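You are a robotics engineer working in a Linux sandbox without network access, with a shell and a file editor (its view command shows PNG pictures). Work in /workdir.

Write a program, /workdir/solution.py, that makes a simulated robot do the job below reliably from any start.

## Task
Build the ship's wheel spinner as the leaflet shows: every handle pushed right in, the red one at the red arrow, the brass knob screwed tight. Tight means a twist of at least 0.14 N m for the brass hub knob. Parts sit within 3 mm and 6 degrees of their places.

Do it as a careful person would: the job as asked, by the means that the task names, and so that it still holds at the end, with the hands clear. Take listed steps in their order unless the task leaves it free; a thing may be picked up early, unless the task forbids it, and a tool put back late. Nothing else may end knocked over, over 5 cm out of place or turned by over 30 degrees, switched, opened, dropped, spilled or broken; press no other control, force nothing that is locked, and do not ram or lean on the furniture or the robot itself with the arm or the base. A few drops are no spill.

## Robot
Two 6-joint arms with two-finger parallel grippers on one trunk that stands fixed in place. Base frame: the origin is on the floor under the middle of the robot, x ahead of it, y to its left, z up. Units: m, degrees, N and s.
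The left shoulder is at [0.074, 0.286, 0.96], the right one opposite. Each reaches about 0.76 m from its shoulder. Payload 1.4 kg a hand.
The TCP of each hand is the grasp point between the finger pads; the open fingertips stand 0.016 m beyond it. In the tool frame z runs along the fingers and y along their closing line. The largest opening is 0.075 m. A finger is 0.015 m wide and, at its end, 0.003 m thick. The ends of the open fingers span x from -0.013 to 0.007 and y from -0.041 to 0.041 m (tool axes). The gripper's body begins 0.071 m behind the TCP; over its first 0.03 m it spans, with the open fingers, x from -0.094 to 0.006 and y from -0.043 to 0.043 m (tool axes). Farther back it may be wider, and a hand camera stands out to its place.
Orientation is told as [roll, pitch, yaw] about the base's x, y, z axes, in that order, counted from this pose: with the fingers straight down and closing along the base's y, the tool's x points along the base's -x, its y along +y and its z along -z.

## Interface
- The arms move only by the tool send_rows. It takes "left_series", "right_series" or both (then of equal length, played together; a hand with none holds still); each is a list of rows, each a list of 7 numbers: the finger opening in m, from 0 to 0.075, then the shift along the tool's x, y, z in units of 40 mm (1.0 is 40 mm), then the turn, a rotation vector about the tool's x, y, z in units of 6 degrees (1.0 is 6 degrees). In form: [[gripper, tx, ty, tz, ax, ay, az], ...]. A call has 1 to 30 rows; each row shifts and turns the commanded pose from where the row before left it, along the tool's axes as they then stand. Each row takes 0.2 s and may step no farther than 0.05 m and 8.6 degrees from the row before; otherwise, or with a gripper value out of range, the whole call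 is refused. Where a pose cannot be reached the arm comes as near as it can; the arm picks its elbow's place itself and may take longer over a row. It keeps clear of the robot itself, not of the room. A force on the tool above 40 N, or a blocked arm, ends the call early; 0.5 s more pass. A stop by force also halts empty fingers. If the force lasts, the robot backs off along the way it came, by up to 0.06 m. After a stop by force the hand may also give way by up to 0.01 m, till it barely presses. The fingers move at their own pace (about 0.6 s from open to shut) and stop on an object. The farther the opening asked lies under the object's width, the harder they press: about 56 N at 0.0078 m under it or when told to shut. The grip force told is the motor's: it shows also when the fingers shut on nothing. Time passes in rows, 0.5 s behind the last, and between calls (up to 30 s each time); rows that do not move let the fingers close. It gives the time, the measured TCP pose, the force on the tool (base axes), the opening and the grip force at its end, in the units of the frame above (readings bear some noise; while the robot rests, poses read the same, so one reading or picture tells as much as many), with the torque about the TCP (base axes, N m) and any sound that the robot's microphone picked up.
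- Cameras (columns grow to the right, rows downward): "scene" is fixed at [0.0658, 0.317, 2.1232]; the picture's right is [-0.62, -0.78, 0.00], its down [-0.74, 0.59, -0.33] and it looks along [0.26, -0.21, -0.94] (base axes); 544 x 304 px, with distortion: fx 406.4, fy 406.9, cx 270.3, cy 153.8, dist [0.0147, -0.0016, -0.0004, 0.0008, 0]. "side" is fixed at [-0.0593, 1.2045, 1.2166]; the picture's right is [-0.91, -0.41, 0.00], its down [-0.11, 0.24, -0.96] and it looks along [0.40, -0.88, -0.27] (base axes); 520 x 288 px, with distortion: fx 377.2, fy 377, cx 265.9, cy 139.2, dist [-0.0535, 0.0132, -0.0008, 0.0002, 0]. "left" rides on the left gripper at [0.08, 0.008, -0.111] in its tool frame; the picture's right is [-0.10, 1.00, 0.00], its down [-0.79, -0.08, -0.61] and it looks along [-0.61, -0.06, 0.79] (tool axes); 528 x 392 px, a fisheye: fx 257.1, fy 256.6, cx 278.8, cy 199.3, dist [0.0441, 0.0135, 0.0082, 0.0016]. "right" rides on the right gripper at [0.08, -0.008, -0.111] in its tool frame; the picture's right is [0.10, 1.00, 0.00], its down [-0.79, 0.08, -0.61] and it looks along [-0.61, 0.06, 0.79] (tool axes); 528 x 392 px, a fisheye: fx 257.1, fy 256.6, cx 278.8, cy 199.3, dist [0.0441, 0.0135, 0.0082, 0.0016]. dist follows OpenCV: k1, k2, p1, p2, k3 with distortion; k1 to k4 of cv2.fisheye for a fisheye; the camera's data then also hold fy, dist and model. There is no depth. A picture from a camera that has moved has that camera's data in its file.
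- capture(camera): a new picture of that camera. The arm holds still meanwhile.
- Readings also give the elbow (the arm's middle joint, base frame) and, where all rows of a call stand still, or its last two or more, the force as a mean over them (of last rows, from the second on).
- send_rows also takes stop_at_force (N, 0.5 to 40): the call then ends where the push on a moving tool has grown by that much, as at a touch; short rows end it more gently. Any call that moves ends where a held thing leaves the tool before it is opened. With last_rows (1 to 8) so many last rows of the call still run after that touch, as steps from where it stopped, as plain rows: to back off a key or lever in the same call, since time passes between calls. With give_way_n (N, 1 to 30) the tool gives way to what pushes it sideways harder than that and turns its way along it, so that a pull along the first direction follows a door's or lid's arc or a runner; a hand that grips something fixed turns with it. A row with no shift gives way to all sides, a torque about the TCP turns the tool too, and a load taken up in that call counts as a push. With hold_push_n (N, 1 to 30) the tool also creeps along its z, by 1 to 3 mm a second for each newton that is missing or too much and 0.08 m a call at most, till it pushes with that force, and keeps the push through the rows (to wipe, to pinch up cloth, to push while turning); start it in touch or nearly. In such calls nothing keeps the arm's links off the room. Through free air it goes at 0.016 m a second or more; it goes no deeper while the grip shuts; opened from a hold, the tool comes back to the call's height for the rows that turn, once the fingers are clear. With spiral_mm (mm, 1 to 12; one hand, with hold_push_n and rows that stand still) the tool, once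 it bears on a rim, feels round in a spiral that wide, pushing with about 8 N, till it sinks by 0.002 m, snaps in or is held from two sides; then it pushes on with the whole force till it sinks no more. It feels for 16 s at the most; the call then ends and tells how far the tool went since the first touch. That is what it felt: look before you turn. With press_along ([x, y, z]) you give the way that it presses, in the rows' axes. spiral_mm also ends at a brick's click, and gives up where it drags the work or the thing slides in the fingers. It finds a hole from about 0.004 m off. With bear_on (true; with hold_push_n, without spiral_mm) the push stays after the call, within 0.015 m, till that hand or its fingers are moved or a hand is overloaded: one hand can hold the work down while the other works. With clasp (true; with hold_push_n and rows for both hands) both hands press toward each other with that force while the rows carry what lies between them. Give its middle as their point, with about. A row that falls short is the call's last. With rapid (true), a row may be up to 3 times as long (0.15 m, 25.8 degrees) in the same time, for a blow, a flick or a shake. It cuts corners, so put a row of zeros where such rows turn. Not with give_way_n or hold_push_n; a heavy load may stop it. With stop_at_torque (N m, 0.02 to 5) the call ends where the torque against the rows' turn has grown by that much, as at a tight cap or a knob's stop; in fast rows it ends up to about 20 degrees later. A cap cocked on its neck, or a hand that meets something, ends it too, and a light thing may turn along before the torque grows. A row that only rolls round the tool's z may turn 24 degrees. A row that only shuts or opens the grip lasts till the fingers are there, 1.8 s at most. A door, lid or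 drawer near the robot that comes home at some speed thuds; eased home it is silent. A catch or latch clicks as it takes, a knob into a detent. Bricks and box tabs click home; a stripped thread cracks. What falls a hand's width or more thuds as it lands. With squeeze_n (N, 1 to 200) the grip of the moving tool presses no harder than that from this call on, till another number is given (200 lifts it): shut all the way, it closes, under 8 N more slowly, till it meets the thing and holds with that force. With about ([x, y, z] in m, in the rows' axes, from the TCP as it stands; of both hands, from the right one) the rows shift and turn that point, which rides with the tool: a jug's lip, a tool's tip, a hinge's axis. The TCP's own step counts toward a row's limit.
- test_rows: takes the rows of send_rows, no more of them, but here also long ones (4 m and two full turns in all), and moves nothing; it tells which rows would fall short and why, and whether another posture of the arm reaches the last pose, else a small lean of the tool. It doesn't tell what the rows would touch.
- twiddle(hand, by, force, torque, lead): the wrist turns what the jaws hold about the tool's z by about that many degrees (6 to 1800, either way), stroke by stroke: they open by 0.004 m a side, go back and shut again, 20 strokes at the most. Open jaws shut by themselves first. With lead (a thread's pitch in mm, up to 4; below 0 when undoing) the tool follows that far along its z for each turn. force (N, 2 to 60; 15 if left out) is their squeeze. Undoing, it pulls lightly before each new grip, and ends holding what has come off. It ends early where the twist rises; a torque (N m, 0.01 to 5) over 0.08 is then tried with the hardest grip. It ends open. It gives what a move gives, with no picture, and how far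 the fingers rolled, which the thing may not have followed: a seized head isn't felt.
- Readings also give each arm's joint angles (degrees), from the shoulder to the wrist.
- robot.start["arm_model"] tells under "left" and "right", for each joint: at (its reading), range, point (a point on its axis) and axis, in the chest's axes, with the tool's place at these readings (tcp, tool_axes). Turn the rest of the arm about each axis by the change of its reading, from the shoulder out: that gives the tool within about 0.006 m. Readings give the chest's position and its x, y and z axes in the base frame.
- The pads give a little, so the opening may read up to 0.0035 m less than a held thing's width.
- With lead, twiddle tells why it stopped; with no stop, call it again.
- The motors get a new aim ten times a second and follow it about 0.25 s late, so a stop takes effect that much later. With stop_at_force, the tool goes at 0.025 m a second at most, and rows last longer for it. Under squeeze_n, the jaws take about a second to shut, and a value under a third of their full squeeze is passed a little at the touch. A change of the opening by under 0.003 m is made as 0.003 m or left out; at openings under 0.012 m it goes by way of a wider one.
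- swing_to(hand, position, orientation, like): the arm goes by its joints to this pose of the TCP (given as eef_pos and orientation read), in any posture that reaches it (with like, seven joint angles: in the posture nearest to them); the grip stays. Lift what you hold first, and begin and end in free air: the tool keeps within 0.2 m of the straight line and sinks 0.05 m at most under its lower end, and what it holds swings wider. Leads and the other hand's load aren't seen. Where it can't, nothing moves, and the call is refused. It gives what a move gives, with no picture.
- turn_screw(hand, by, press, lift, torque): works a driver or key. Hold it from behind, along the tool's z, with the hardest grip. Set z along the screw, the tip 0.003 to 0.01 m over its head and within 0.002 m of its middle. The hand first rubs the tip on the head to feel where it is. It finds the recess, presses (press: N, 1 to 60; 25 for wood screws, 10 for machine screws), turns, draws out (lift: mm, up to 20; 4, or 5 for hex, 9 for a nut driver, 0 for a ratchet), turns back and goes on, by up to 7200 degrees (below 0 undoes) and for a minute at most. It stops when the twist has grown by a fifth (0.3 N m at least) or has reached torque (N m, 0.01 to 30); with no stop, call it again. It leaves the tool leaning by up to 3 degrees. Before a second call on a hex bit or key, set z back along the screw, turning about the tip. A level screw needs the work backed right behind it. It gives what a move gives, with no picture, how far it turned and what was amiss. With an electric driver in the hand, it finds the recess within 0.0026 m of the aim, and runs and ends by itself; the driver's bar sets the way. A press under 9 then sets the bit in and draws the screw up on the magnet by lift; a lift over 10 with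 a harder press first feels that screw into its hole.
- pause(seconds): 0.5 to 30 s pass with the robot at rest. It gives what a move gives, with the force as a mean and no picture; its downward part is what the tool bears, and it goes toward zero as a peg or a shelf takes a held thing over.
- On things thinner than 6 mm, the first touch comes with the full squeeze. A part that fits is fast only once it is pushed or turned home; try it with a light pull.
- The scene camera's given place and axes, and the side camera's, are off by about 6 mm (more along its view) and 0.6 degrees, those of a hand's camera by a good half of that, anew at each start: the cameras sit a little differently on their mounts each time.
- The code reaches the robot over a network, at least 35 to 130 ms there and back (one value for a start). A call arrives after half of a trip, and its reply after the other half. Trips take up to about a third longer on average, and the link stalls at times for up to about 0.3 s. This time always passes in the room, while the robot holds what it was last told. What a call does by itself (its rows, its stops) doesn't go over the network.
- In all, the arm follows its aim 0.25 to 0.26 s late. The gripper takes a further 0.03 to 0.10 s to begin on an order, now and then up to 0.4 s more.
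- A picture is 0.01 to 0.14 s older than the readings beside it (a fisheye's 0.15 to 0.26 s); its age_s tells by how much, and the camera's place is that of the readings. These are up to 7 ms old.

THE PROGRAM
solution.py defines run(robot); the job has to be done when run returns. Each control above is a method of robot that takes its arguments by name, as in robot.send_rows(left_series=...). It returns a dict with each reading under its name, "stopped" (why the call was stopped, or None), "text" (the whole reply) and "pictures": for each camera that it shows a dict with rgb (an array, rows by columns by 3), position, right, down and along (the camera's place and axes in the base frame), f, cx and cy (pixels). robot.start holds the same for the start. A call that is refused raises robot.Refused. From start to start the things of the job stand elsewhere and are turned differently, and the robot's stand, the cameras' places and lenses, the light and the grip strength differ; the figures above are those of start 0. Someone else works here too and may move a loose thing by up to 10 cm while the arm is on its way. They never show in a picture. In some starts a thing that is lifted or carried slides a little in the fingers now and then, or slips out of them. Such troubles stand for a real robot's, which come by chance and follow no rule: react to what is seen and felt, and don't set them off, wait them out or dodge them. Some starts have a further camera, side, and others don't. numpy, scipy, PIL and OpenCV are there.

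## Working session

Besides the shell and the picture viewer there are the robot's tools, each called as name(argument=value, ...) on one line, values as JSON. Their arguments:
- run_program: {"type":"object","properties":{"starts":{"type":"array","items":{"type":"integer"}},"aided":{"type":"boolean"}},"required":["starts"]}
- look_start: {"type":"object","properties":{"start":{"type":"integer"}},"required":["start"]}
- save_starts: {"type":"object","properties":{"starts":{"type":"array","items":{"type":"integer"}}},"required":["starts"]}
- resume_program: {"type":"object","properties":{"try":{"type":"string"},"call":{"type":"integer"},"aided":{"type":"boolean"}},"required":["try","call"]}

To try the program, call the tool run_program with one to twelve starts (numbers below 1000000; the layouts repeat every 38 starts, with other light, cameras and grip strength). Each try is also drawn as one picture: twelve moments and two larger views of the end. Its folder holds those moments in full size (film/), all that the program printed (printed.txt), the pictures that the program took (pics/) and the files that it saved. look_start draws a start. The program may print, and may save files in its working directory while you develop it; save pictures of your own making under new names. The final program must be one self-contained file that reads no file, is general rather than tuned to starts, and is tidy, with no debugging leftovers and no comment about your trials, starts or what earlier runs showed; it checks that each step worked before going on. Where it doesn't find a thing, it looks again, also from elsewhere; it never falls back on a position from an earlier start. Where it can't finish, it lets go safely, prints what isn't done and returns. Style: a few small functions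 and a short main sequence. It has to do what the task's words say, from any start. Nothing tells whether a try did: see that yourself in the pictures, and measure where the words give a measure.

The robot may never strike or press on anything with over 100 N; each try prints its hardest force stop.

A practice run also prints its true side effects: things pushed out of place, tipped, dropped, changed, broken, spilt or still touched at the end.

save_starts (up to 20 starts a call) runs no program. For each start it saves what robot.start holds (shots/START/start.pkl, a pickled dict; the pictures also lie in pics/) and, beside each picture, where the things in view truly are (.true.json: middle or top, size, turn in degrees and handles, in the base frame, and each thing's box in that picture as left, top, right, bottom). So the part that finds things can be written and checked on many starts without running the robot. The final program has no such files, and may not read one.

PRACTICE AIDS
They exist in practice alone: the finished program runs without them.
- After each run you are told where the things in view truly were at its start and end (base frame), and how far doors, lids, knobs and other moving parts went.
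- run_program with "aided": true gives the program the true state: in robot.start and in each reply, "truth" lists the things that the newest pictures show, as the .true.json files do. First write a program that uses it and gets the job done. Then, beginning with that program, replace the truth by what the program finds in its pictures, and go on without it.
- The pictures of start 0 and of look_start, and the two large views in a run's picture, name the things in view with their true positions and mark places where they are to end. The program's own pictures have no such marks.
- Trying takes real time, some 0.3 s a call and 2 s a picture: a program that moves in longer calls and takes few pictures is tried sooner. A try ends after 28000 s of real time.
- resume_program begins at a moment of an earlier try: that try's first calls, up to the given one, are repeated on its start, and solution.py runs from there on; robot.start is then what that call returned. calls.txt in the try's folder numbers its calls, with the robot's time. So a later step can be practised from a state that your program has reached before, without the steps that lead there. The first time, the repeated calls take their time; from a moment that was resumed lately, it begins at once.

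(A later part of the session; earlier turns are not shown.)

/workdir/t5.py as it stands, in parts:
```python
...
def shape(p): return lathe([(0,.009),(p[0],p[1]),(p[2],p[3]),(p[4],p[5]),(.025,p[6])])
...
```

```bash
cd /workdir && python3 - <<'E'
import cv2,numpy as np
d='runs/042_start221/'
a=[cv2.imread(d+'pics/%s.png'%n) for n in ('100_left','106_left','116_left')]
b=[cv2.imread(d+'film/'+n) for n in ('06_116s.png','07_143s.png')]
print([x.shape for x in b])
top=np.hstack(a); bot=np.hstack([cv2.resize(x,(792,int(792*x.shape[0]/x.shape[1]))) for x in b])
cv2.imwrite('v/a.png',np.vstack([top,bot]))
E
grep -h 'slipped\|slid' runs/0[23]*/log.txt runs/04*/log.txt | wc -l; cat > /tmp/s.py <<'E'
import glob,pickle,numpy as np,re
for f in sorted(glob.glob('runs/0[234]*/log.txt')):
    if f.startswith('runs/033'): continue
    ns=[int(l.split()[0][1:]) for l in open(f) if 'FAILED' in l and ('slipped' in l or 'slid' in l or 'seen in the hand' in l)]
    if not ns: continue
    try: C={c[0]:c for c in pickle.load(open(f.replace('.txt','.pkl'),'rb'))['calls']}
    except Exception: continue
    why=[l.split('FAILED')[1].strip()[:40] for l in open(f) if 'FAILED' in l and ('slipped' in l or 'slid' in l or 'seen in the hand' in l)]
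    for n,w in zip(ns,why):
        k=max(i for i in C if i<=n and C[i][1]=='send_rows'); c=C[k]; h='left' if 'left_series' in c[2] else 'right'
        p0=[C[i][3][h+'_eef_pos'] for i in C if i<k and h+'_eef_pos' in C[i][3]][-1]
        print(f[5:-8],n,w,h,len(c[2][h+'_series']),p0,'->',c[3][h+'_eef_pos'],c[3][h+'_gripper_width'],(c[3]['stopped'] or '')[:60])
E
python3 /tmp/s.py
```

```text
[(400, 640, 3), (400, 640, 3)]
50
022_start0 86 fit_knob something slipped out of the ri right 3 [0.6182, -0.1788, 0.7949] -> [0.6206, -0.1782, 0.8412] 0.0 stopped in row 3 (right hand): the held thing left the tool;
023_start1 357 fit_knob a part slipped out of the finge left 6 [0.3328, 0.0676, 0.7866] -> [0.3311, 0.0679, 0.8568] 0.0 stopped in row 4 (left hand): the held thing left the tool; 
027_start46 194 fit_knob a part slipped out of the finge left 6 [0.3248, 0.0804, 0.7827] -> [0.3251, 0.0803, 0.8798] 0.0 stopped in row 6 (left hand): the held thing left the tool; 
031_start79 79 fit_knob a part slipped out of the finge left 7 [0.2996, -0.0308, 0.7832] -> [0.2995, -0.031, 0.8726] 0.0 stopped in row 6 (left hand): the held thing left the tool; 
031_start91 24 mount_wheel the wheel is not to be seen  left 16 [0.3952, 0.3651, 0.8837] -> [0.5244, 0.0805, 0.8813] 0.0194 
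031_start91 114 fit_knob a part slipped out of the finge left 6 [0.3781, -0.101, 0.7847] -> [0.3784, -0.1011, 0.8826] 0.0 stopped in row 6 (left hand): the held thing left the tool; 
034_start2 389 fit_handle a part slipped out of the fin right 4 [0.3802, 0.0103, 0.819] -> [0.3803, 0.0103, 0.8188] 0.0 
034_start21 412 fit_handle a part slipped out of the fin right 4 [0.3388, -0.0004, 0.816] -> [0.3391, -0.0001, 0.8159] 0.0 
034_start23 532 fit_handle a part slipped out of the fin right 4 [0.3602, 0.0031, 0.823] -> [0.3602, 0.0031, 0.8231] 0.0 
035_start70 87 fit_knob the knob is not to be seen in t left 2 [0.4688, 0.1707, 0.9045] -> [0.4698, 0.1713, 0.8862] 0.0302 
035_start74 23 mount_wheel a part slipped out of the fi left 4 [0.4851, 0.3438, 0.8204] -> [0.4874, 0.3446, 0.8736] 0.0 stopped in row 4 (left hand): the held thing left the tool; 
039_start124 23 mount_wheel the wheel has slid in the fi left 5 [0.4225, 0.6152, 0.7966] -> [0.4202, 0.6137, 0.8277] 0.0254 
039_start158 108 fit_knob a part slipped out of the finge left 6 [0.358, -0.0037, 0.7792] -> [0.3595, -0.0021, 0.8592] 0.0 stopped in row 5 (left hand): the held thing left the tool; 
040_start91 23 mount_wheel a part slipped out of the fi left 4 [0.3959, 0.3647, 0.8211] -> [0.3977, 0.3657, 0.8855] 0.0 stopped in row 4 (left hand): the held thing left the tool; 
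```

View /workdir/v/a.png

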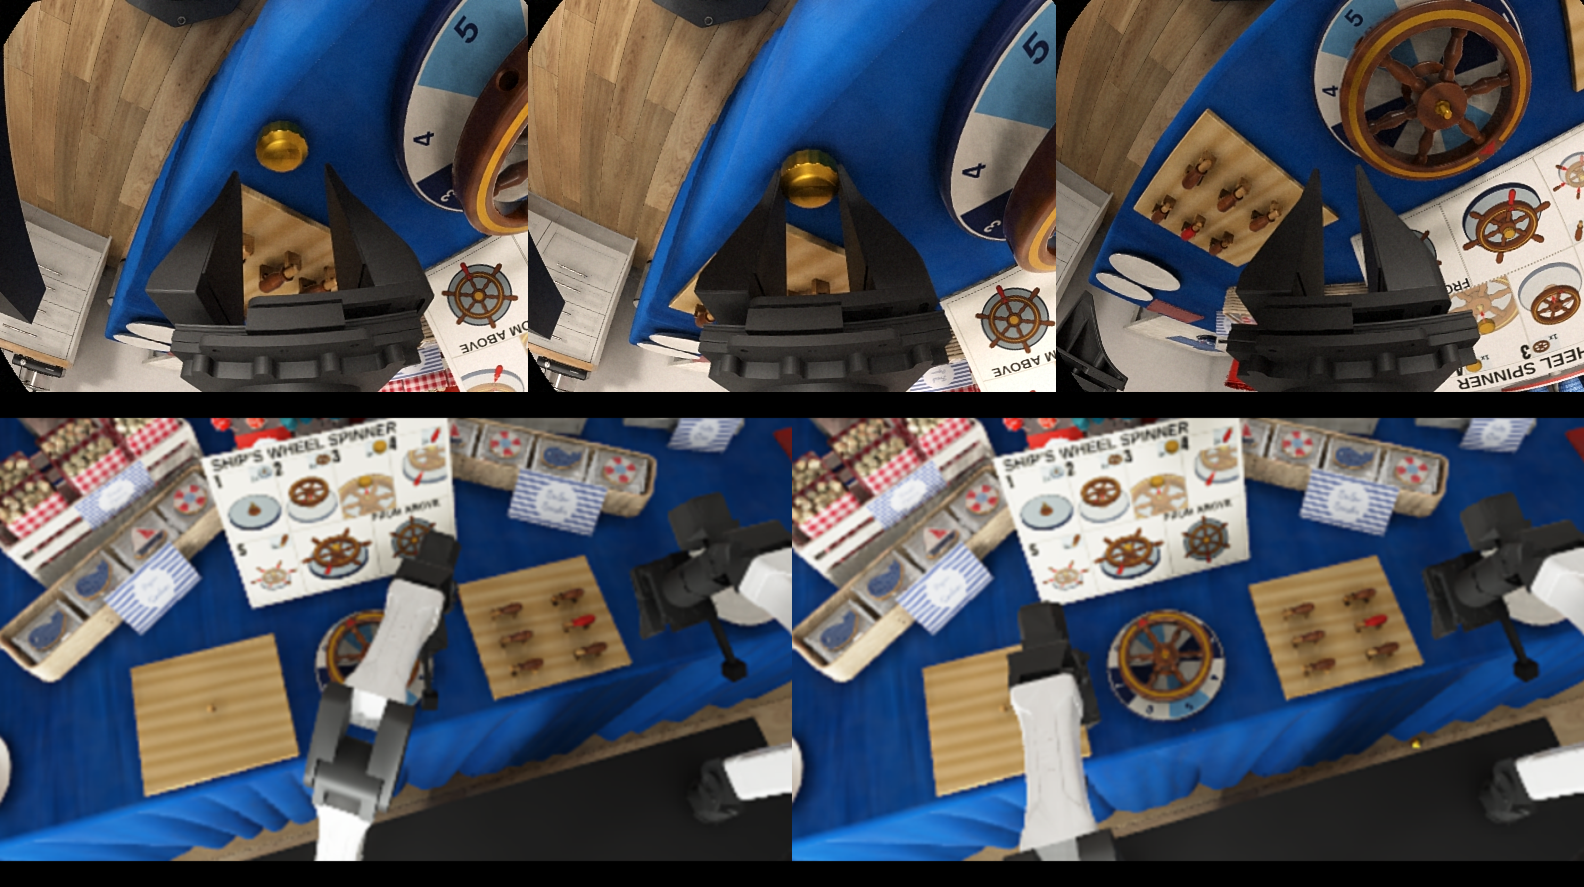

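```bash
cd /workdir; cmp solution.py solution_042.py && echo same; wc -l solution.py; cat src/h_knob.py; ls runs | tail -5; ls runs/042
```

```text
same
1486 solution.py


# ---------------------------------------------------------------- the knob

KNOB_WIDTH, KNOB_OPENING = 0.0305, 0.048
ON_THREAD, SCREWED_DOWN = 0.0555, 0.048        # the knob's foot over the disc
ON_AXIS = [0.0001, 0.0001, 0.003, 0, 0, 0]


def knob_grip(knob, heading, lean):
    return held_pose(knob[:3, 3] + 0.012 * Z, heading, lean) @ shift(z=-0.01)


def on_axle(job, height):
    return shift(*job.base[:2, 3], DISC_TOP + height)


def ground(job, T):
    """The height of what lies under a place."""
    if np.all(abs(apply(inv(job.board), T[:3, 3])[:2]) < (0.12, 0.135)):
        return BOARD_TOP
    return DISC_TOP if apart(T, job.base) < 0.112 else TABLE


def see_board(job, hand, view):
    """Finds the handle board, and levels the hand by it."""
    board = sight(view, BOARD, job.board)
    if board is not None:
        job.board = hand.level(view, board, BOARD_TOP)
    return board is not None


def landmarks(job, place):
    """The ways to level a hand near a place, the better one first."""
    by_board = ground(job, place) == BOARD_TOP or apart(place, job.base) > 0.25
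    return (see_board, see_spinner) if by_board else (see_spinner, see_board)


def along_sight(camera, T, height):
    """Slides a pose along a camera's line of sight to a height."""
    ray = (T - camera)[:3, 3]
    return shift(*ray * (height - T[2, 3]) / ray[2]) @ T


def find_knob(job, hand, from_here=True):
    for view in views(hand, job.knob, from_here):
        if any(see(job, hand, view) for see in landmarks(job, job.knob)):
            T = sight(view, KNOB, job.knob, 0.15)
            if T is not None:
                job.knob = track(view, KNOB, along_sight(view.pose, T, ground(job, T)))[0]
                say('  knob', desc(job.knob), truly('brass'))
                return job.knob
    raise Failed("the knob is not to be seen")


def knob_heading(job, hand, lean):
    """The heading at which the fingers have room beside the loose knob; after a failure, another one."""
    def poses(aside):
        return [(hand, above(knob_grip(job.knob, hand.bearing(job.knob) + aside, lean), h)) for h in (0, 0.07)]

    def cost(aside):
        fingers = apply(poses(aside)[0][1], list(product((-0.02, -0.007, 0.006), (-0.029, 0.029), [0])))
        x, y, _ = np.vstack([apply(inv(job.board @ cradle), fingers) for cradle in CRADLES]).T
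        room = min(*np.hypot(np.maximum(abs(x) - 0.02, 0), y) - 0.012, *np.hypot(*(fingers - job.base[:3, 3]).T[:2]) - 0.112)
        return 0.05 * abs(aside - (0, 40, -40)[job.failures % 3]) - 1500 * min(room, 0.008)

    return hand.bearing(job.knob) + easiest(range(-90, 91, 10), poses, cost)


def pick_knob(job, hand, lean):
    hand.opening = KNOB_OPENING
    for _ in range(3):
        heading = knob_heading(job, hand, lean)
        say('heading', round(heading - hand.bearing(job.knob)))
        approach(hand, job.knob, lambda T: knob_grip(T, heading, lean), lambda _: find_knob(job, hand), (0.07, 0.03))
        if abs(knob_heading(job, hand, lean) - heading) < 15:
            break
    take(hand, knob_grip(job.knob, heading, lean), KNOB_WIDTH)
    held = inv(hand.pose) @ track(hand.look(), KNOB, job.knob)[0]
    hand.held = shift(y=-held[1, 3]) @ held
    say('  held', desc(hand.held))


def free_spot(job):
    """A clear place on the table between the handle board and the base, for both hands."""
    def room(spot):
        x, y, _ = abs(apply(inv(job.board), spot[:3, 3]))
        return min(apart(spot, job.base) - 0.112, np.hypot(max(x - 0.12, 0), max(y - 0.135, 0)), 0.05)

    def reach(spot):
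        return max(apart(spot, shift(*hand.root)) for hand in (job.left, job.right))

    grid = product(np.arange(-0.115, 0, 0.01), np.arange(0, 0.4, 0.01))
    spots = [upright(job.front @ shift(x, y), TABLE) for x, y in grid]
    return max(spots, key=lambda spot: room(spot) - 0.05 * reach(spot))


def pass_knob(job):
    """The right hand sets the knob down where the left hand reaches it."""
    hand, spot = job.right, free_spot(job)
    lean = easiest(LEANS, lambda lean: [(hand, above(knob_grip(T, hand.bearing(T), lean), h))
                                        for T in (job.knob, spot) for h in (0, 0.07)], lambda lean: 0.1 * lean)
    say('pass', lean, desc(spot))
    pick_knob(job, hand, lean)
    spot = free_spot(job)

    def aim(height):
        T = knob_grip(spot, hand.bearing(spot), lean)
        return shift(*(above(spot, height) - T @ hand.held)[:3, 3]) @ T

    hand.travel(aim(0.015), TABLE + 0.075)
    hand.push(-Z, 3, 10)
    job.knob = spot
    let_go(hand, KNOB_OPENING)
    park(hand)


def fetch_knob(job, lean):
    """Gets the knob into the left hand, with the right hand's help where it lies too far off."""
    def left_reaches():
        return job.left.ease(above(knob_grip(job.knob, job.left.bearing(job.knob), lean), 0.05)) > 0

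    if job.fallen is not None:
        job.knob, job.fallen = upright(job.fallen, TABLE), None
    finder, other = (job.left, job.right) if job.knob[1, 3] > job.base[1, 3] - 0.16 else (job.right, job.left)
    park(other)
    find_knob(job, finder, False)
    if left_reaches():
        park(job.right)
    else:
        park(job.left)
        pass_knob(job)
    pick_knob(job, job.left, lean)


def see_held_knob(job):
    """Finds the base and the knob in the hand; returns the height of the knob's foot over the disc."""
    hand = job.left
    view = hand.look()
    if not see_spinner(job, hand, view.without(hand.pose @ hand.held, [KNOB_SHAPE])):
        raise Failed("the base is not to be seen under the knob")
    view.pose = hand.pose @ hand.mount
    knob, share = track(view, KNOB, hand.pose @ hand.held, ON_AXIS)
    if share < 0.25:
        raise Failed("the knob is not to be seen in the hand")
    hand.held = inv(hand.pose) @ knob
    say('  over stud', round(share, 2), desc(shift(*-on_axle(job, 0)[:3, 3]) @ knob), truly('brass'))
    return knob[2, 3] - DISC_TOP


def start_knob(job, heading, lean):
    """Sets the held knob over the stud. Where it lands on the stud's top, that tells how far it is from the camera."""
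    hand = job.left

    def aim(place):
        T = knob_grip(place, heading, lean)
        return shift(*(place - T @ hand.held)[:3, 3]) @ T

    for height in (0.025, 0.008):
        hand.travel(aim(on_axle(job, STUD_TOP + height)), CLEAR + 0.015)
        see_held_knob(job)
    for tries in range(24):
        place = on_axle(job, STUD_TOP + 0.004) @ shift(*0.0001 * tries * radial(137.5 * tries))
        for _ in range(12):
            hand.play(hand.line(aim(place)))
            if np.linalg.norm((hand.pose @ hand.held - place)[:3, 3] * (1, 1, 0.25)) < 0.0007:
                break
        say('  hover', desc(shift(*-place[:3, 3]) @ hand.pose @ hand.held))
        hand.push(-Z, 5, 8)
        height = see_held_knob(job)
        if height < STUD_TOP - 0.0025:
            job.knob, job.started, hand.held = on_axle(job, ON_THREAD), True, None
            return
        on_top = along_sight(hand.pose @ hand.mount, hand.pose @ hand.held, DISC_TOP + min(STUD_TOP, height + 0.0005))
        hand.held = inv(hand.pose) @ on_top
    raise Failed("the knob does not go onto the stud")


def see_knob_on_stud(job):
    """Finds the base and the knob on the stud; returns the height of the knob's foot over the disc."""
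    view = find_spinner(job, job.left)
    knob, share = track(view, KNOB, on_axle(job, job.knob[2, 3] - DISC_TOP), ON_AXIS)
    say('  knob height', round(share, 2), round(knob[2, 3] - DISC_TOP, 4), truly('brass'))
    if share < 0.25:
        job.started, job.fallen = False, job.base
        raise Failed("the knob is not on its stud")
    job.knob = knob
    return knob[2, 3] - DISC_TOP


def twist(job, degrees, torque):
    """Turns the gripped knob clockwise, drawing the base back to its home; tells whether the torque stopped it."""
    hand = job.left
    back = np.clip((job.home - job.base)[:2, 3], -0.005, 0.005) * degrees / 100
    hand.play([shift(*back * f) @ about(job.base, -degrees * f) @ hand.pose for f in np.linspace(0, 1, 21)[1:]],
              stop_at_torque=torque)
    say('twist', degrees, hand.stopped and hand.stopped[:50])
    return bool(hand.stopped) and "torque" in hand.stopped


def screw_knob(job, heading, lean, swing):
    """Runs the knob down stroke by stroke. It is tight once it stalls the wrist or takes the base along."""
    hand, down, job.home = job.left, False, job.base
    for _ in range(80):
        if hand.opening > 0:
            if hand.miss(knob_grip(job.knob, heading, lean)) > 0.002:
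                hand.move(knob_grip(job.knob, heading, lean), 0.002)
            hand.grip(0)
        facing = yaw(job.base)
        stalled = twist(job, 14, 0.3) if down else twist(job, 2 * swing, 0.2)
        hand.grip(KNOB_OPENING - 0.005)
        hand.move(knob_grip(job.knob, heading, lean), 0.004)
        height = see_knob_on_stud(job)
        resists = (stalled or wrap(facing - yaw(job.base)) > 4) and height < SCREWED_DOWN + 0.0015
        if resists and down:
            return
        down = resists or down and stalled
    raise Failed("the knob does not get tight")


def fit_knob(job):
    hand = job.left
    bearing = hand.bearing(job.base)
    lean, swing = easiest(
        product(LEANS, (30, 40, 50)),
        lambda way: [(hand, knob_grip(on_axle(job, h), bearing + a, way[0]))
                     for h in (0.045, 0.09) for a in (-way[1], way[1])],
        lambda way: 0.2 * way[0] - 0.1 * way[1])
    say('lean, swing', lean, swing)
    if job.started:
        hand.opening = KNOB_OPENING
        approach(hand, job.knob, lambda T: knob_grip(T, bearing + swing, lean),
                 lambda _: on_axle(job, see_knob_on_stud(job)), [0.04])
    else:
        fetch_knob(job, lean)
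        start_knob(job, bearing + swing, lean)
    screw_knob(job, bearing + swing, lean, swing)
    let_go(hand, KNOB_OPENING)
042_start218
042_start219
042_start220
042_start221
042_start222ls: cannot access 'runs/042': No such file or directory
```

```bash
cd /workdir; cat src/f_hand.py; cat src/g_job.py
```

```text
# ---------------------------------------------------------------- the hands

class Failed(Exception):
    """A step did not work out."""


class Slipped(Failed):
    """A thing left the fingers, over this place."""

    def __init__(self, place):
        super().__init__("a part slipped out of the fingers")
        self.place = place


def held_pose(position, heading, lean):
    """A tool pose whose fingers lean away from the camera, toward `heading`, and close level."""
    return shift(*position) @ turn(Z, heading) @ turn(Y, -lean) @ DOWN


class Hand:
    """One arm with its camera. Its poses are the readings, corrected by what it last saw at rest."""

    def __init__(self, robot, name):
        self.robot, self.name = robot, name
        shoulder = np.array(robot.start["arm_model"][name]["point"][0])
        self.root = np.array(robot.start["chest position"]) + shoulder * [1, 1, 0]
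        self.tilt, self.offset, self.opening = np.eye(3), np.zeros(3), OPEN
        self.held = self.taken_at = None        # a held thing in the tool's axes, and the reading where it was taken
        self.note(robot.start)
        self.told_mount = inv(self.read) @ View(robot.start["pictures"][name]).pose
        self.mounts = []
        self.find_mount(robot.start["pictures"][name])

    def note(self, reply):
        self.read = tool_pose(reply[f"{self.name}_eef_pos"], reply[f"{self.name}_orientation"])
        self.width = reply[f"{self.name}_gripper_width"]
        self.stopped = reply["stopped"]

    @property
    def pose(self):
        return pose(self.read[:3, 3] + self.offset, self.tilt @ self.read[:3, :3])

    def as_read(self, T):
        return pose(T[:3, 3] - self.offset, self.tilt.T @ T[:3, :3])

    def bearing(self, T):
        return azimuth(T[:3, 3] - self.root)

    def ease(self, T):
        """How many degrees the joints keep from their limits, and the elbow from straight, at a tool pose."""
        T = self.as_read(T)
        wrist = apply(T, (-0.0435, 0, -0.167)) - self.root
        arm = turn(Z, -azimuth(wrist))
        wrist, (x, _, z) = apply(arm, wrist), (arm @ T)[:3, :3].T
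        lean = np.arctan2(z[0], -z[2])
        out, up = wrist[0] - 0.02 - 0.074 * np.sin(lean), wrist[2] + 0.074 * np.cos(lean)
        bend = (out ** 2 + up ** 2 - 0.264 ** 2 - 0.252 ** 2) / (2 * 0.264 * 0.252)
        if bend >= 1:
            return -28 - 100 * (bend - 1)
        bend = np.arccos(bend)
        forearm = np.arctan2(up, out) - np.arctan2(0.264 * np.sin(bend), 0.252 + 0.264 * np.cos(bend))
        pitch = np.degrees(forearm - lean) + 76.2
        roll = np.degrees(np.arccos(np.clip(-x @ (np.cos(lean), 0, np.sin(lean)), -1, 1)))
        return min(np.degrees(bend) - 28, 88 - abs(pitch), 88 - np.degrees(np.arcsin(abs(z[1]))), 118 - roll)

    def eased(self, T):
        """A pose, with the fingers leaning further outward where the arm would be too straight."""
        poses = {lean: about(T, -lean, radial(self.bearing(T) + 90)) @ T for lean in range(0, 21, 4)}
        return poses[max(poses, key=lambda lean: min(self.ease(poses[lean]), 4) - 0.1 * lean)]

    def play(self, path, **options):
        """Runs through tool poses, one row each."""
        poses = [self.read] + [self.as_read(T) for T in path]
        steps = [inv(a) @ b for a, b in zip(poses, poses[1:])]
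        rows = [[float(v) for v in (self.opening, *step[:3, 3] / 0.04, *np.degrees(rotvec(step)) / 6)] for step in steps]
        for first in range(0, len(rows), 30):
            try:
                self.note(self.robot.send_rows(**{f"{self.name}_series": rows[first:first + 30]}, **options))
            except self.robot.Refused as why:
                raise Failed(f"a move was refused: {why}")
            if self.held is not None and self.width < 0.008:
                place, self.held = self.pose @ self.held, None
                raise Slipped(place)
            if self.stopped:
                break

    def line(self, target, step=0.02):
        start = self.pose
        way, spin = target[:3, 3] - start[:3, 3], rotvec(inv(start) @ target)
        count = int(max(np.linalg.norm(way) / step, np.degrees(np.linalg.norm(spin)) / 7)) + 1
        return [shift(*way * f) @ start @ nudge(np.r_[0, 0, 0, spin * f]) for f in np.arange(1, count + 1) / count]

    def miss(self, target):
        step = inv(self.pose) @ target
        return max(np.linalg.norm(step[:3, 3]), 0.05 * np.linalg.norm(rotvec(step)))

    def move(self, target, within=0.004, step=0.02):
        for _ in range(4):
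            self.play(self.line(target, step))
            if self.miss(target) < within:
                return
            if self.stopped:
                raise Failed(f"the {self.name} hand was stopped on its way")
        if self.miss(target) > 0.015:
            raise Failed(f"the {self.name} hand does not reach its aim")

    def travel(self, target, height, within=0.004):
        """Goes to a pose, crossing at a height if it is not near."""
        if apart(self.pose, target) > 0.03:
            if self.pose[2, 3] < height - 0.01:
                self.move(self.eased(above(self.pose, height - self.pose[2, 3])), 0.012)
            if target[2, 3] < height - 0.01:
                self.move(self.eased(above(target, height - target[2, 3])), 0.012)
        self.move(target, within)

    def push(self, direction, force, rows):
        self.play([self.pose] * rows, hold_push_n=force, press_along=(self.pose[:3, :3].T @ direction).tolist())

    def grip(self, opening):
        if opening > 0:
            self.held = None
        self.opening = opening
        for _ in range(3):
            self.play([self.pose] * 3)
            if not self.stopped:
                return

    def find_mount(self, picture):
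        """Places the camera on the hand by where it sees the open fingers."""
        view = View(picture)
        view.pose = self.told_mount
        for step in ((0, 0, 0), (3, 0, -4), (-3, 0, 4), (0, 3, 0), (0, -3, 0)):
            fingers = Body(view, shift(*np.array(step) / 1000), fingers_model, [0.005] * 3 + [0.3] * 3)
            T, share = fit([fingers], (10, 6, 3, 2))[0]
            self.mounts.append((share, inv(T) @ self.told_mount))
        self.mount = max(self.mounts, key=lambda found: found[0])[1]

    def look(self):
        self.note(self.robot.pause(seconds=0.5))
        picture = self.robot.capture(camera=self.name)["pictures"][self.name]
        if self.width > OPEN - 0.0005 and len(self.mounts) < 20:
            self.find_mount(picture)
        view = View(picture)
        view.pose = self.pose @ self.mount
        view.clear = 1 - silhouette(view, self.pose, gripper_shapes(self.width), 3)
        rows, columns = np.indices(view.clear.shape)
        view.clear[np.hypot(columns - view.middle[0], rows - view.middle[1]) > 300] = 0
        view.clear = cv2.erode(view.clear, np.ones((3, 3)), borderValue=0)
        return view

    def level(self, view, T, height):
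        """Corrects the hand and its view by a thing seen at T that truly lies level at `height`."""
        before, tcp = self.pose, self.pose[:3, 3]
        righting = nudge(np.r_[0, 0, 0, np.cross(T[:3, 2], Z)])
        self.tilt = righting[:3, :3] @ self.tilt
        self.offset[2] += height - (tcp + apply(righting, T[:3, 3] - tcp))[2]
        view.pose = self.pose @ inv(before) @ view.pose
        return upright(self.pose @ inv(before) @ T, height)


# ---------------------------------------------------------------- looking and taking

CLEAR = 0.885           # fingertips pass over everything at this height
LEANS = (10, 15, 20, 25, 30, 35, 40)


class Job:
    """The hands, and where the things were last seen. Till then: the middle of the area to search."""

    def __init__(self, robot):
        self.left, self.right = Hand(robot, "left"), Hand(robot, "right")
        self.board = shift(0.46, -0.2, BOARD_TOP)
        self.base = shift(0.46, 0.1, DISC_TOP)
        self.wheel = shift(0.43, 0.42, BOARD_TOP + WHEEL_THICK)
        self.knob = self.front = None
        self.home = None        # where the base stood before the hands worked on it
        self.avoid = []         # places at which the wheel is better not taken
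        self.fallen = None      # where the part of the present step slipped out
        self.started = False    # whether that part is on its stud or in its hole
        self.failures = 0       # of the present step
        self.handles = 0        # how many are right in
        self.sides = [0.0]      # how far beside its hole each peg seemed to be once it was in


def easiest(options, poses, cost):
    """The cheapest option among those whose (hand, pose) pairs all lie well within reach."""
    return max(options, key=lambda option: min(12, *(hand.ease(T) for hand, T in poses(option))) - cost(option))


def gaze(hand, place):
    """Holds the camera over a place, so that the fingers do not hide it."""
    def over(lean):
        return held_pose(place[:3, 3], hand.bearing(place), lean) @ shift(-0.026, 0, -0.15)
    hand.travel(over(easiest((0, *LEANS), lambda lean: [(hand, over(lean))], lambda lean: 0.1 * lean)), CLEAR, 0.015)


def views(hand, place, from_here=True):
    """Pictures of a place: from where the hand is, from over it and from around it."""
    if from_here:
        yield hand.look()
    for aside in ((0, 0), (-0.05, 0.08), (-0.05, -0.08), (0.05, 0)):
        gaze(hand, shift(*aside) @ place)
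        yield hand.look()


def look_for(hand, part, near, reach, from_here=True):
    for view in views(hand, near, from_here):
        T = sight(view, part, near, reach)
        if T is not None:
            return view, T
    raise Failed(f"the {part.name} is not to be seen")


def survey(job):
    job.board = job.front = job.right.level(*look_for(job.right, BOARD, job.board, 0.2, False), BOARD_TOP)
    park(job.right)
    job.base = job.left.level(*look_for(job.left, BASE, job.base, 0.22, False), DISC_TOP)
    job.knob = job.board @ shift(0.06, 0)


def approach(hand, thing, grip_on, see, heights):
    """Comes down over a thing, looking again at each height and following if it has moved."""
    for height in heights:
        for _ in range(4):
            hand.travel(above(grip_on(thing), height), CLEAR, 0.003)
            thing = see(thing)
            if hand.miss(above(grip_on(thing), height)) < 0.015 + 0.25 * height:
                break
        else:
            raise Failed("the hand does not get over the thing")
    return thing


def take(hand, grip, width):
    """Goes down to a grip and shuts the fingers, which must then have the right width between them."""
    if apart(hand.pose, grip) > 0.009:
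        hand.move(above(grip, hand.pose[2, 3] - grip[2, 3]))
    for within in (0.0015, 0.0025):
        if hand.miss(grip) > within:
            hand.move(grip, within, 0.008)
    opening = hand.opening
    hand.grip(0)
    say('take', hand.width, round(hand.miss(grip), 4))
    if abs(hand.width - width) > 0.0022:
        let_go(hand, opening)
        raise Failed(f"the {hand.name} hand missed its grip")
    hand.taken_at = hand.read


def let_go(hand, opening):
    hand.grip(opening)
    hand.move(hand.eased(above(hand.pose, 0.045)), 0.01, 0.012)


def park(hand):
    rest = held_pose((0.32, 0.3 * np.sign(hand.root[1]), 0.95), 0, 10)
    if hand.miss(rest) > 0.03:
        hand.travel(rest, CLEAR, 0.02)


def stand_back(hand):
    """Sets a held thing down where it was taken, lets go and withdraws, as far as each of these can be done."""
    if hand.held is not None:
        with suppress(Failed):
            hand.travel(above(hand.pose @ inv(hand.read) @ hand.taken_at, 0.02), CLEAR, 0.002)
            hand.push(-Z, 3, 10)
    if hand.opening == 0:
        with suppress(Failed):
            let_go(hand, min(hand.width + 0.02, OPEN))
    with suppress(Failed):
        park(hand)


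# ---------------------------------------------------------------- the wheel

RIM_WIDTH, RIM_OPENING = 0.0215, 0.045
PLAY = [0.0002, 0.0002, 0.0002, 0.3, 0.3, 8]        # of the wheel on its axle


def rim_grip(wheel, angle, side, lean):
    """A grip on the rim at an angle between two spokes; the fingers lean along the rim to one side."""
    heading = angle + 90 * side
    return wheel @ held_pose(0.0755 * radial(angle) - 0.001 * Z - 0.007 * radial(heading), heading, lean)


def seat_of(job):
    return shift(*job.base[:2, 3], DISC_TOP + WHEEL_TOP)


def see_spinner(job, hand, view, turning=True):
    """Finds the base with the wheel on it, and levels the hand by both. A wheel not turning keeps its place on the base."""
    on_base, base = inv(job.base) @ job.wheel, None
    wheel = sight(view, WHEEL, job.wheel) if turning else None
    if wheel is not None:
        under = wheel @ shift(z=-WHEEL_TOP) @ turn(Z, yaw(job.base) - yaw(wheel))
        base = sight(view.without(wheel, WHEEL_SHAPES), BASE, under, 0.01)
        base = under if base is None else base
        on_base = shift(z=WHEEL_TOP) @ turn(Z, yaw(inv(base) @ wheel))
    else:
        base = sight(view.without(job.wheel, WHEEL_SHAPES, 4), BASE, job.base)
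        if base is None:
            return False
    bodies = [Body(view.without(base @ on_base, WHEEL_SHAPES), base, base_model, FIXED),
              Body(view, base @ on_base, wheel_model, PLAY if turning else FIXED)]
    (base, _), (wheel, _) = fit(bodies, (4, 3, 2, 2), LOOSE)
    job.base = hand.level(view, base, DISC_TOP)
    job.wheel = job.base @ inv(base) @ wheel
    say('  spinner', desc(inv(job.base) @ job.wheel), truly('numb'), truly('ship'))
    return True


def find_spinner(job, hand, from_here=True):
    for view in views(hand, job.wheel, from_here):
        if see_spinner(job, hand, view):
            return view
    raise Failed("the wheel is not to be seen on its base")


def find_wheel(job, from_here=True, reach=0.13):
    view, T = look_for(job.left, WHEEL, job.wheel, reach, from_here)
    job.wheel = job.left.level(view, T, job.wheel[2, 3]) if tilt(T) < 8 else T
    return view


def plan_rim_grip(job):
    """A grip away from the places to avoid, and the yaw at which the wheel is then best set down."""
    hand = job.left

    def poses(way):
        *grip, goal = way
        return [(hand, above(rim_grip(T, *grip), h)) for T in (job.wheel, seat_of(job) @ turn(Z, goal)) for h in (0, 0.08)]

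    def cost(way):
        grips = [T for _, T in poses(way)[::2]]
        return (0.1 * way[2] + 0.05 * sum(abs(wrap(azimuth(-T[:3, 0]) - hand.bearing(T))) for T in grips)
                + 14 * sum(apart(grips[0], place) < 0.045 for place in job.avoid))

    ways = [(angle, side, lean, hand.bearing(job.base) + aside - angle - 90 * side)
            for angle, side, lean, aside in product(range(30, 360, 60), (1, -1), LEANS[:5], (-40, -20, 0, 20, 40))]
    return easiest(ways, poses, cost)


def pick_wheel(job):
    """Takes the wheel, clear of the peg in the middle of its board; returns the yaw at which to set it down."""
    hand = job.left

    def see(_):
        find_wheel(job)
        return job.wheel

    hand.opening = RIM_OPENING
    if job.fallen is not None:
        job.wheel, job.fallen = upright(job.fallen, BOARD_TOP + WHEEL_THICK), None
    view = find_wheel(job, False, 0.25)
    board = sight(view.without(job.wheel, WHEEL_SHAPES), BOARD, shift(*job.wheel[:2, 3], BOARD_TOP))
    if board is not None:
        job.avoid.append(board)
    for _ in range(3):
        planned, (*grip, goal) = job.wheel, plan_rim_grip(job)
        say('grip', grip, round(goal), board is not None and round(apart(board, rim_grip(job.wheel, *grip)), 3))
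        approach(hand, job.wheel, lambda T: rim_grip(T, *grip), see, [0.08])
        if apart(planned, job.wheel) < 0.015 and abs(wrap(yaw(planned) - yaw(job.wheel))) < 10:
            break
    approach(hand, job.wheel, lambda T: rim_grip(T, *grip), see, [0.03])
    job.avoid.append(rim_grip(job.wheel, *grip))
    take(hand, rim_grip(job.wheel, *grip), RIM_WIDTH)
    hand.held = inv(hand.pose) @ job.wheel
    hand.move(above(hand.pose, 0.035), 0.01, 0.008)
    check_held_wheel(hand, hand.look())
    return goal


def check_held_wheel(hand, view):
    """Finds the wheel in the hand, where the fingertips must still reach well down its rim."""
    wheel = sight(view, WHEEL, hand.pose @ hand.held, 0.03)
    say('  rim grip', hand.width, wheel is not None and (inv(wheel) @ hand.pose @ shift(z=0.016))[2, 3])
    if wheel is None or (inv(wheel) @ hand.pose @ shift(z=0.016))[2, 3] > -0.008:
        raise Failed("the wheel has slid in the fingers")
    hand.held = inv(hand.pose) @ wheel


def see_held_wheel(job):
    """Finds the wheel in the hand and the base under it; returns the wheel's place over its seat."""
    hand = job.left
    for view in views(hand, job.base):
        check_held_wheel(hand, view)
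        base = sight(view.without(hand.pose @ hand.held, WHEEL_SHAPES), BASE, job.base)
        if base is not None:
            job.base = hand.level(view, base, DISC_TOP)
            say('  over seat', desc(inv(seat_of(job)) @ hand.pose @ hand.held), truly('numb'), truly('ship'))
            return inv(seat_of(job)) @ hand.pose @ hand.held
    raise Failed("the base is not to be seen under the wheel")


def lower_wheel(job, goal):
    """Centres the held wheel over the axle and lowers it; where the hub catches, it is lifted and centred again."""
    hand = job.left

    def aim(height):
        return above(seat_of(job), height) @ turn(Z, goal) @ inv(hand.held)

    def centre(height, within):
        for _ in range(8):
            hand.travel(aim(height), CLEAR, within)
            over = see_held_wheel(job)
            if np.hypot(*over[:2, 3]) < within and tilt(over) < 1.5:
                return

    centre(0.06, 0.004)
    centre(0.042, 0.002)
    for _ in range(6):
        centre(0.028, 0.0009)
        hand.play(hand.line(aim(0.012), 0.003))
        over = see_held_wheel(job)
        if over[2, 3] < 0.0175:
            hand.play(hand.line(aim(0), 0.003))
            return
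    raise Failed("the wheel does not go onto the axle")


def is_seated(job):
    view, wheel = look_for(job.left, WHEEL, job.wheel, 0.13)
    base = sight(view.without(wheel, WHEEL_SHAPES), BASE, job.base)
    job.wheel, over = wheel, inv(job.base if base is None else base) @ wheel
    say('  seated', desc(over))
    return np.linalg.norm(over[:3, 3] - WHEEL_TOP * Z) < 0.003 and tilt(over) < 4


def mount_wheel(job):
    lower_wheel(job, pick_wheel(job))
    job.wheel = upright(job.left.pose @ job.left.held, DISC_TOP + WHEEL_TOP)
    let_go(job.left, RIM_OPENING)
    if not is_seated(job):
        raise Failed("the wheel does not sit on its axle")
```

```bash
cd /workdir; ls runs/042_start221; ls runs/042_start221/pics | head -80; cat runs/042_start221/printed.txt; cat chk.py; sed -n 60,130p runs/042_start221/calls.txt | cut -c1-200
```

```text
calls.txt
film
film.png
pics
printed.txt
solution.py
000_left.json
000_left.png
000_right.json
000_right.png
000_scene.json
000_scene.png
000_side.json
000_side.png
003_right.json
003_right.png
008_left.json
008_left.png
012_left.json
012_left.png
017_left.json
017_left.png
020_left.json
020_left.png
028_left.json
028_left.png
033_left.json
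033_left.png
038_left.json
038_left.png
045_left.json
045_left.png
048_left.json
048_left.png
052_left.json
052_left.png
055_left.json
055_left.png
061_left.json
061_left.png
068_right.json
068_right.png
072_right.json
072_right.png
076_right.json
076_right.png
082_right.json
082_right.png
097_left.json
097_left.png
100_left.json
100_left.png
106_left.json
106_left.png
116_left.json
116_left.png
119_left.json
119_left.png
123_left.json
123_left.png
126_left.json
126_left.png
131_left.json
131_left.png
135_left.json
135_left.png
138_left.json
138_left.png
143_left.json
143_left.png
146_left.json
146_left.png
150_left.json
150_left.png
153_left.json
153_left.png
157_left.json
157_left.png
162_left.json
162_left.png
165_left.json
165_left.png
168_left.json
168_left.png
172_left.json
172_left.png
Trying again, because a part slipped out of the fingers.
Trying again, because the knob is not to be seen.
Trying again, because the knob is not to be seen.
Trying again, because the knob is not to be seen.
Trying again, because the left hand does not reach its aim.
Giving up, because the right hand does not reach its aim. Not done: fit knob, find arrow, fit handle, fit handle, fit handle, fit handle, fit handle, fit handle
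import sys, numpy as np
# chk.py: lines "start axle_x axle_y wheel_yaw red_x red_y x y x y ..."
for l in sys.stdin:
    v = l.split()
    if not v: continue
    s, n = v[0], np.array(v[1:], float); c, yw, H = n[:2], n[2], n[3:].reshape(-1, 2) - n[:2]
    a = np.degrees(np.arctan2(H[:, 1], H[:, 0]))
    print(s, 'r', np.hypot(*H.T).round(1), 'red-arrow', round((a[0] - yw + 180) % 360 - 180, 1), 'holes', sorted(int(round((x - yw) / 60)) % 6 for x in a))
60 74.2 s pause
61 74.3 s capture
62 75.7 s send_rows
63 76.8 s pause
64 76.8 s capture
65 78.4 s send_rows
66 79.2 s send_rows
67 80.5 s send_rows
68 81.6 s pause
69 81.6 s capture
70 83.1 s send_rows
71 86.5 s send_rows
72 87.6 s send_rows
73 90.2 s send_rows
74 91.5 s send_rows
75 92.9 s send_rows
76 94.1 s send_rows
77 97.8 s send_rows
78 101.6 s send_rows
79 102.5 s send_rows
80 103.6 s pause
81 103.6 s capture
82 105.6 s send_rows
83 106.7 s pause
84 106.7 s capture
85 108.8 s send_rows
86 109.6 s send_rows
87 110.9 s send_rows
88 112.0 s pause
89 112.0 s capture
90 113.9 s send_rows
91 116.1 s send_rows
92 117.4 s send_rows
93 118.8 s send_rows
94 121.7 s send_rows
95 124.9 s send_rows
96 126.0 s pause
97 126.0 s capture
98 128.7 s send_rows
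99 129.7 s pause
100 129.8 s capture
101 133.1 s send_rows
102 134.1 s pause
103 134.2 s capture
104 137.3 s send_rows
105 138.4 s pause
106 138.6 s capture
107 143.1 s send_rows
108 146.3 s send_rows
109 147.3 s pause
110 147.4 s capture
111 150.0 s send_rows
112 151.0 s pause
113 151.1 s capture
114 154.1 s send_rows
115 155.1 s pause
116 155.1 s capture
117 159.5 s send_rows
118 160.2 s send_rows
119 161.3 s pause
120 161.3 s capture
121 164.5 s send_rows
122 165.5 s pause
123 165.6 s capture
124 168.5 s send_rows
125 169.6 s pause
126 169.6 s capture
127 173.4 s send_rows
128 174.4 s pause
129 174.4 s capture
130 177.4 s send_rows
```

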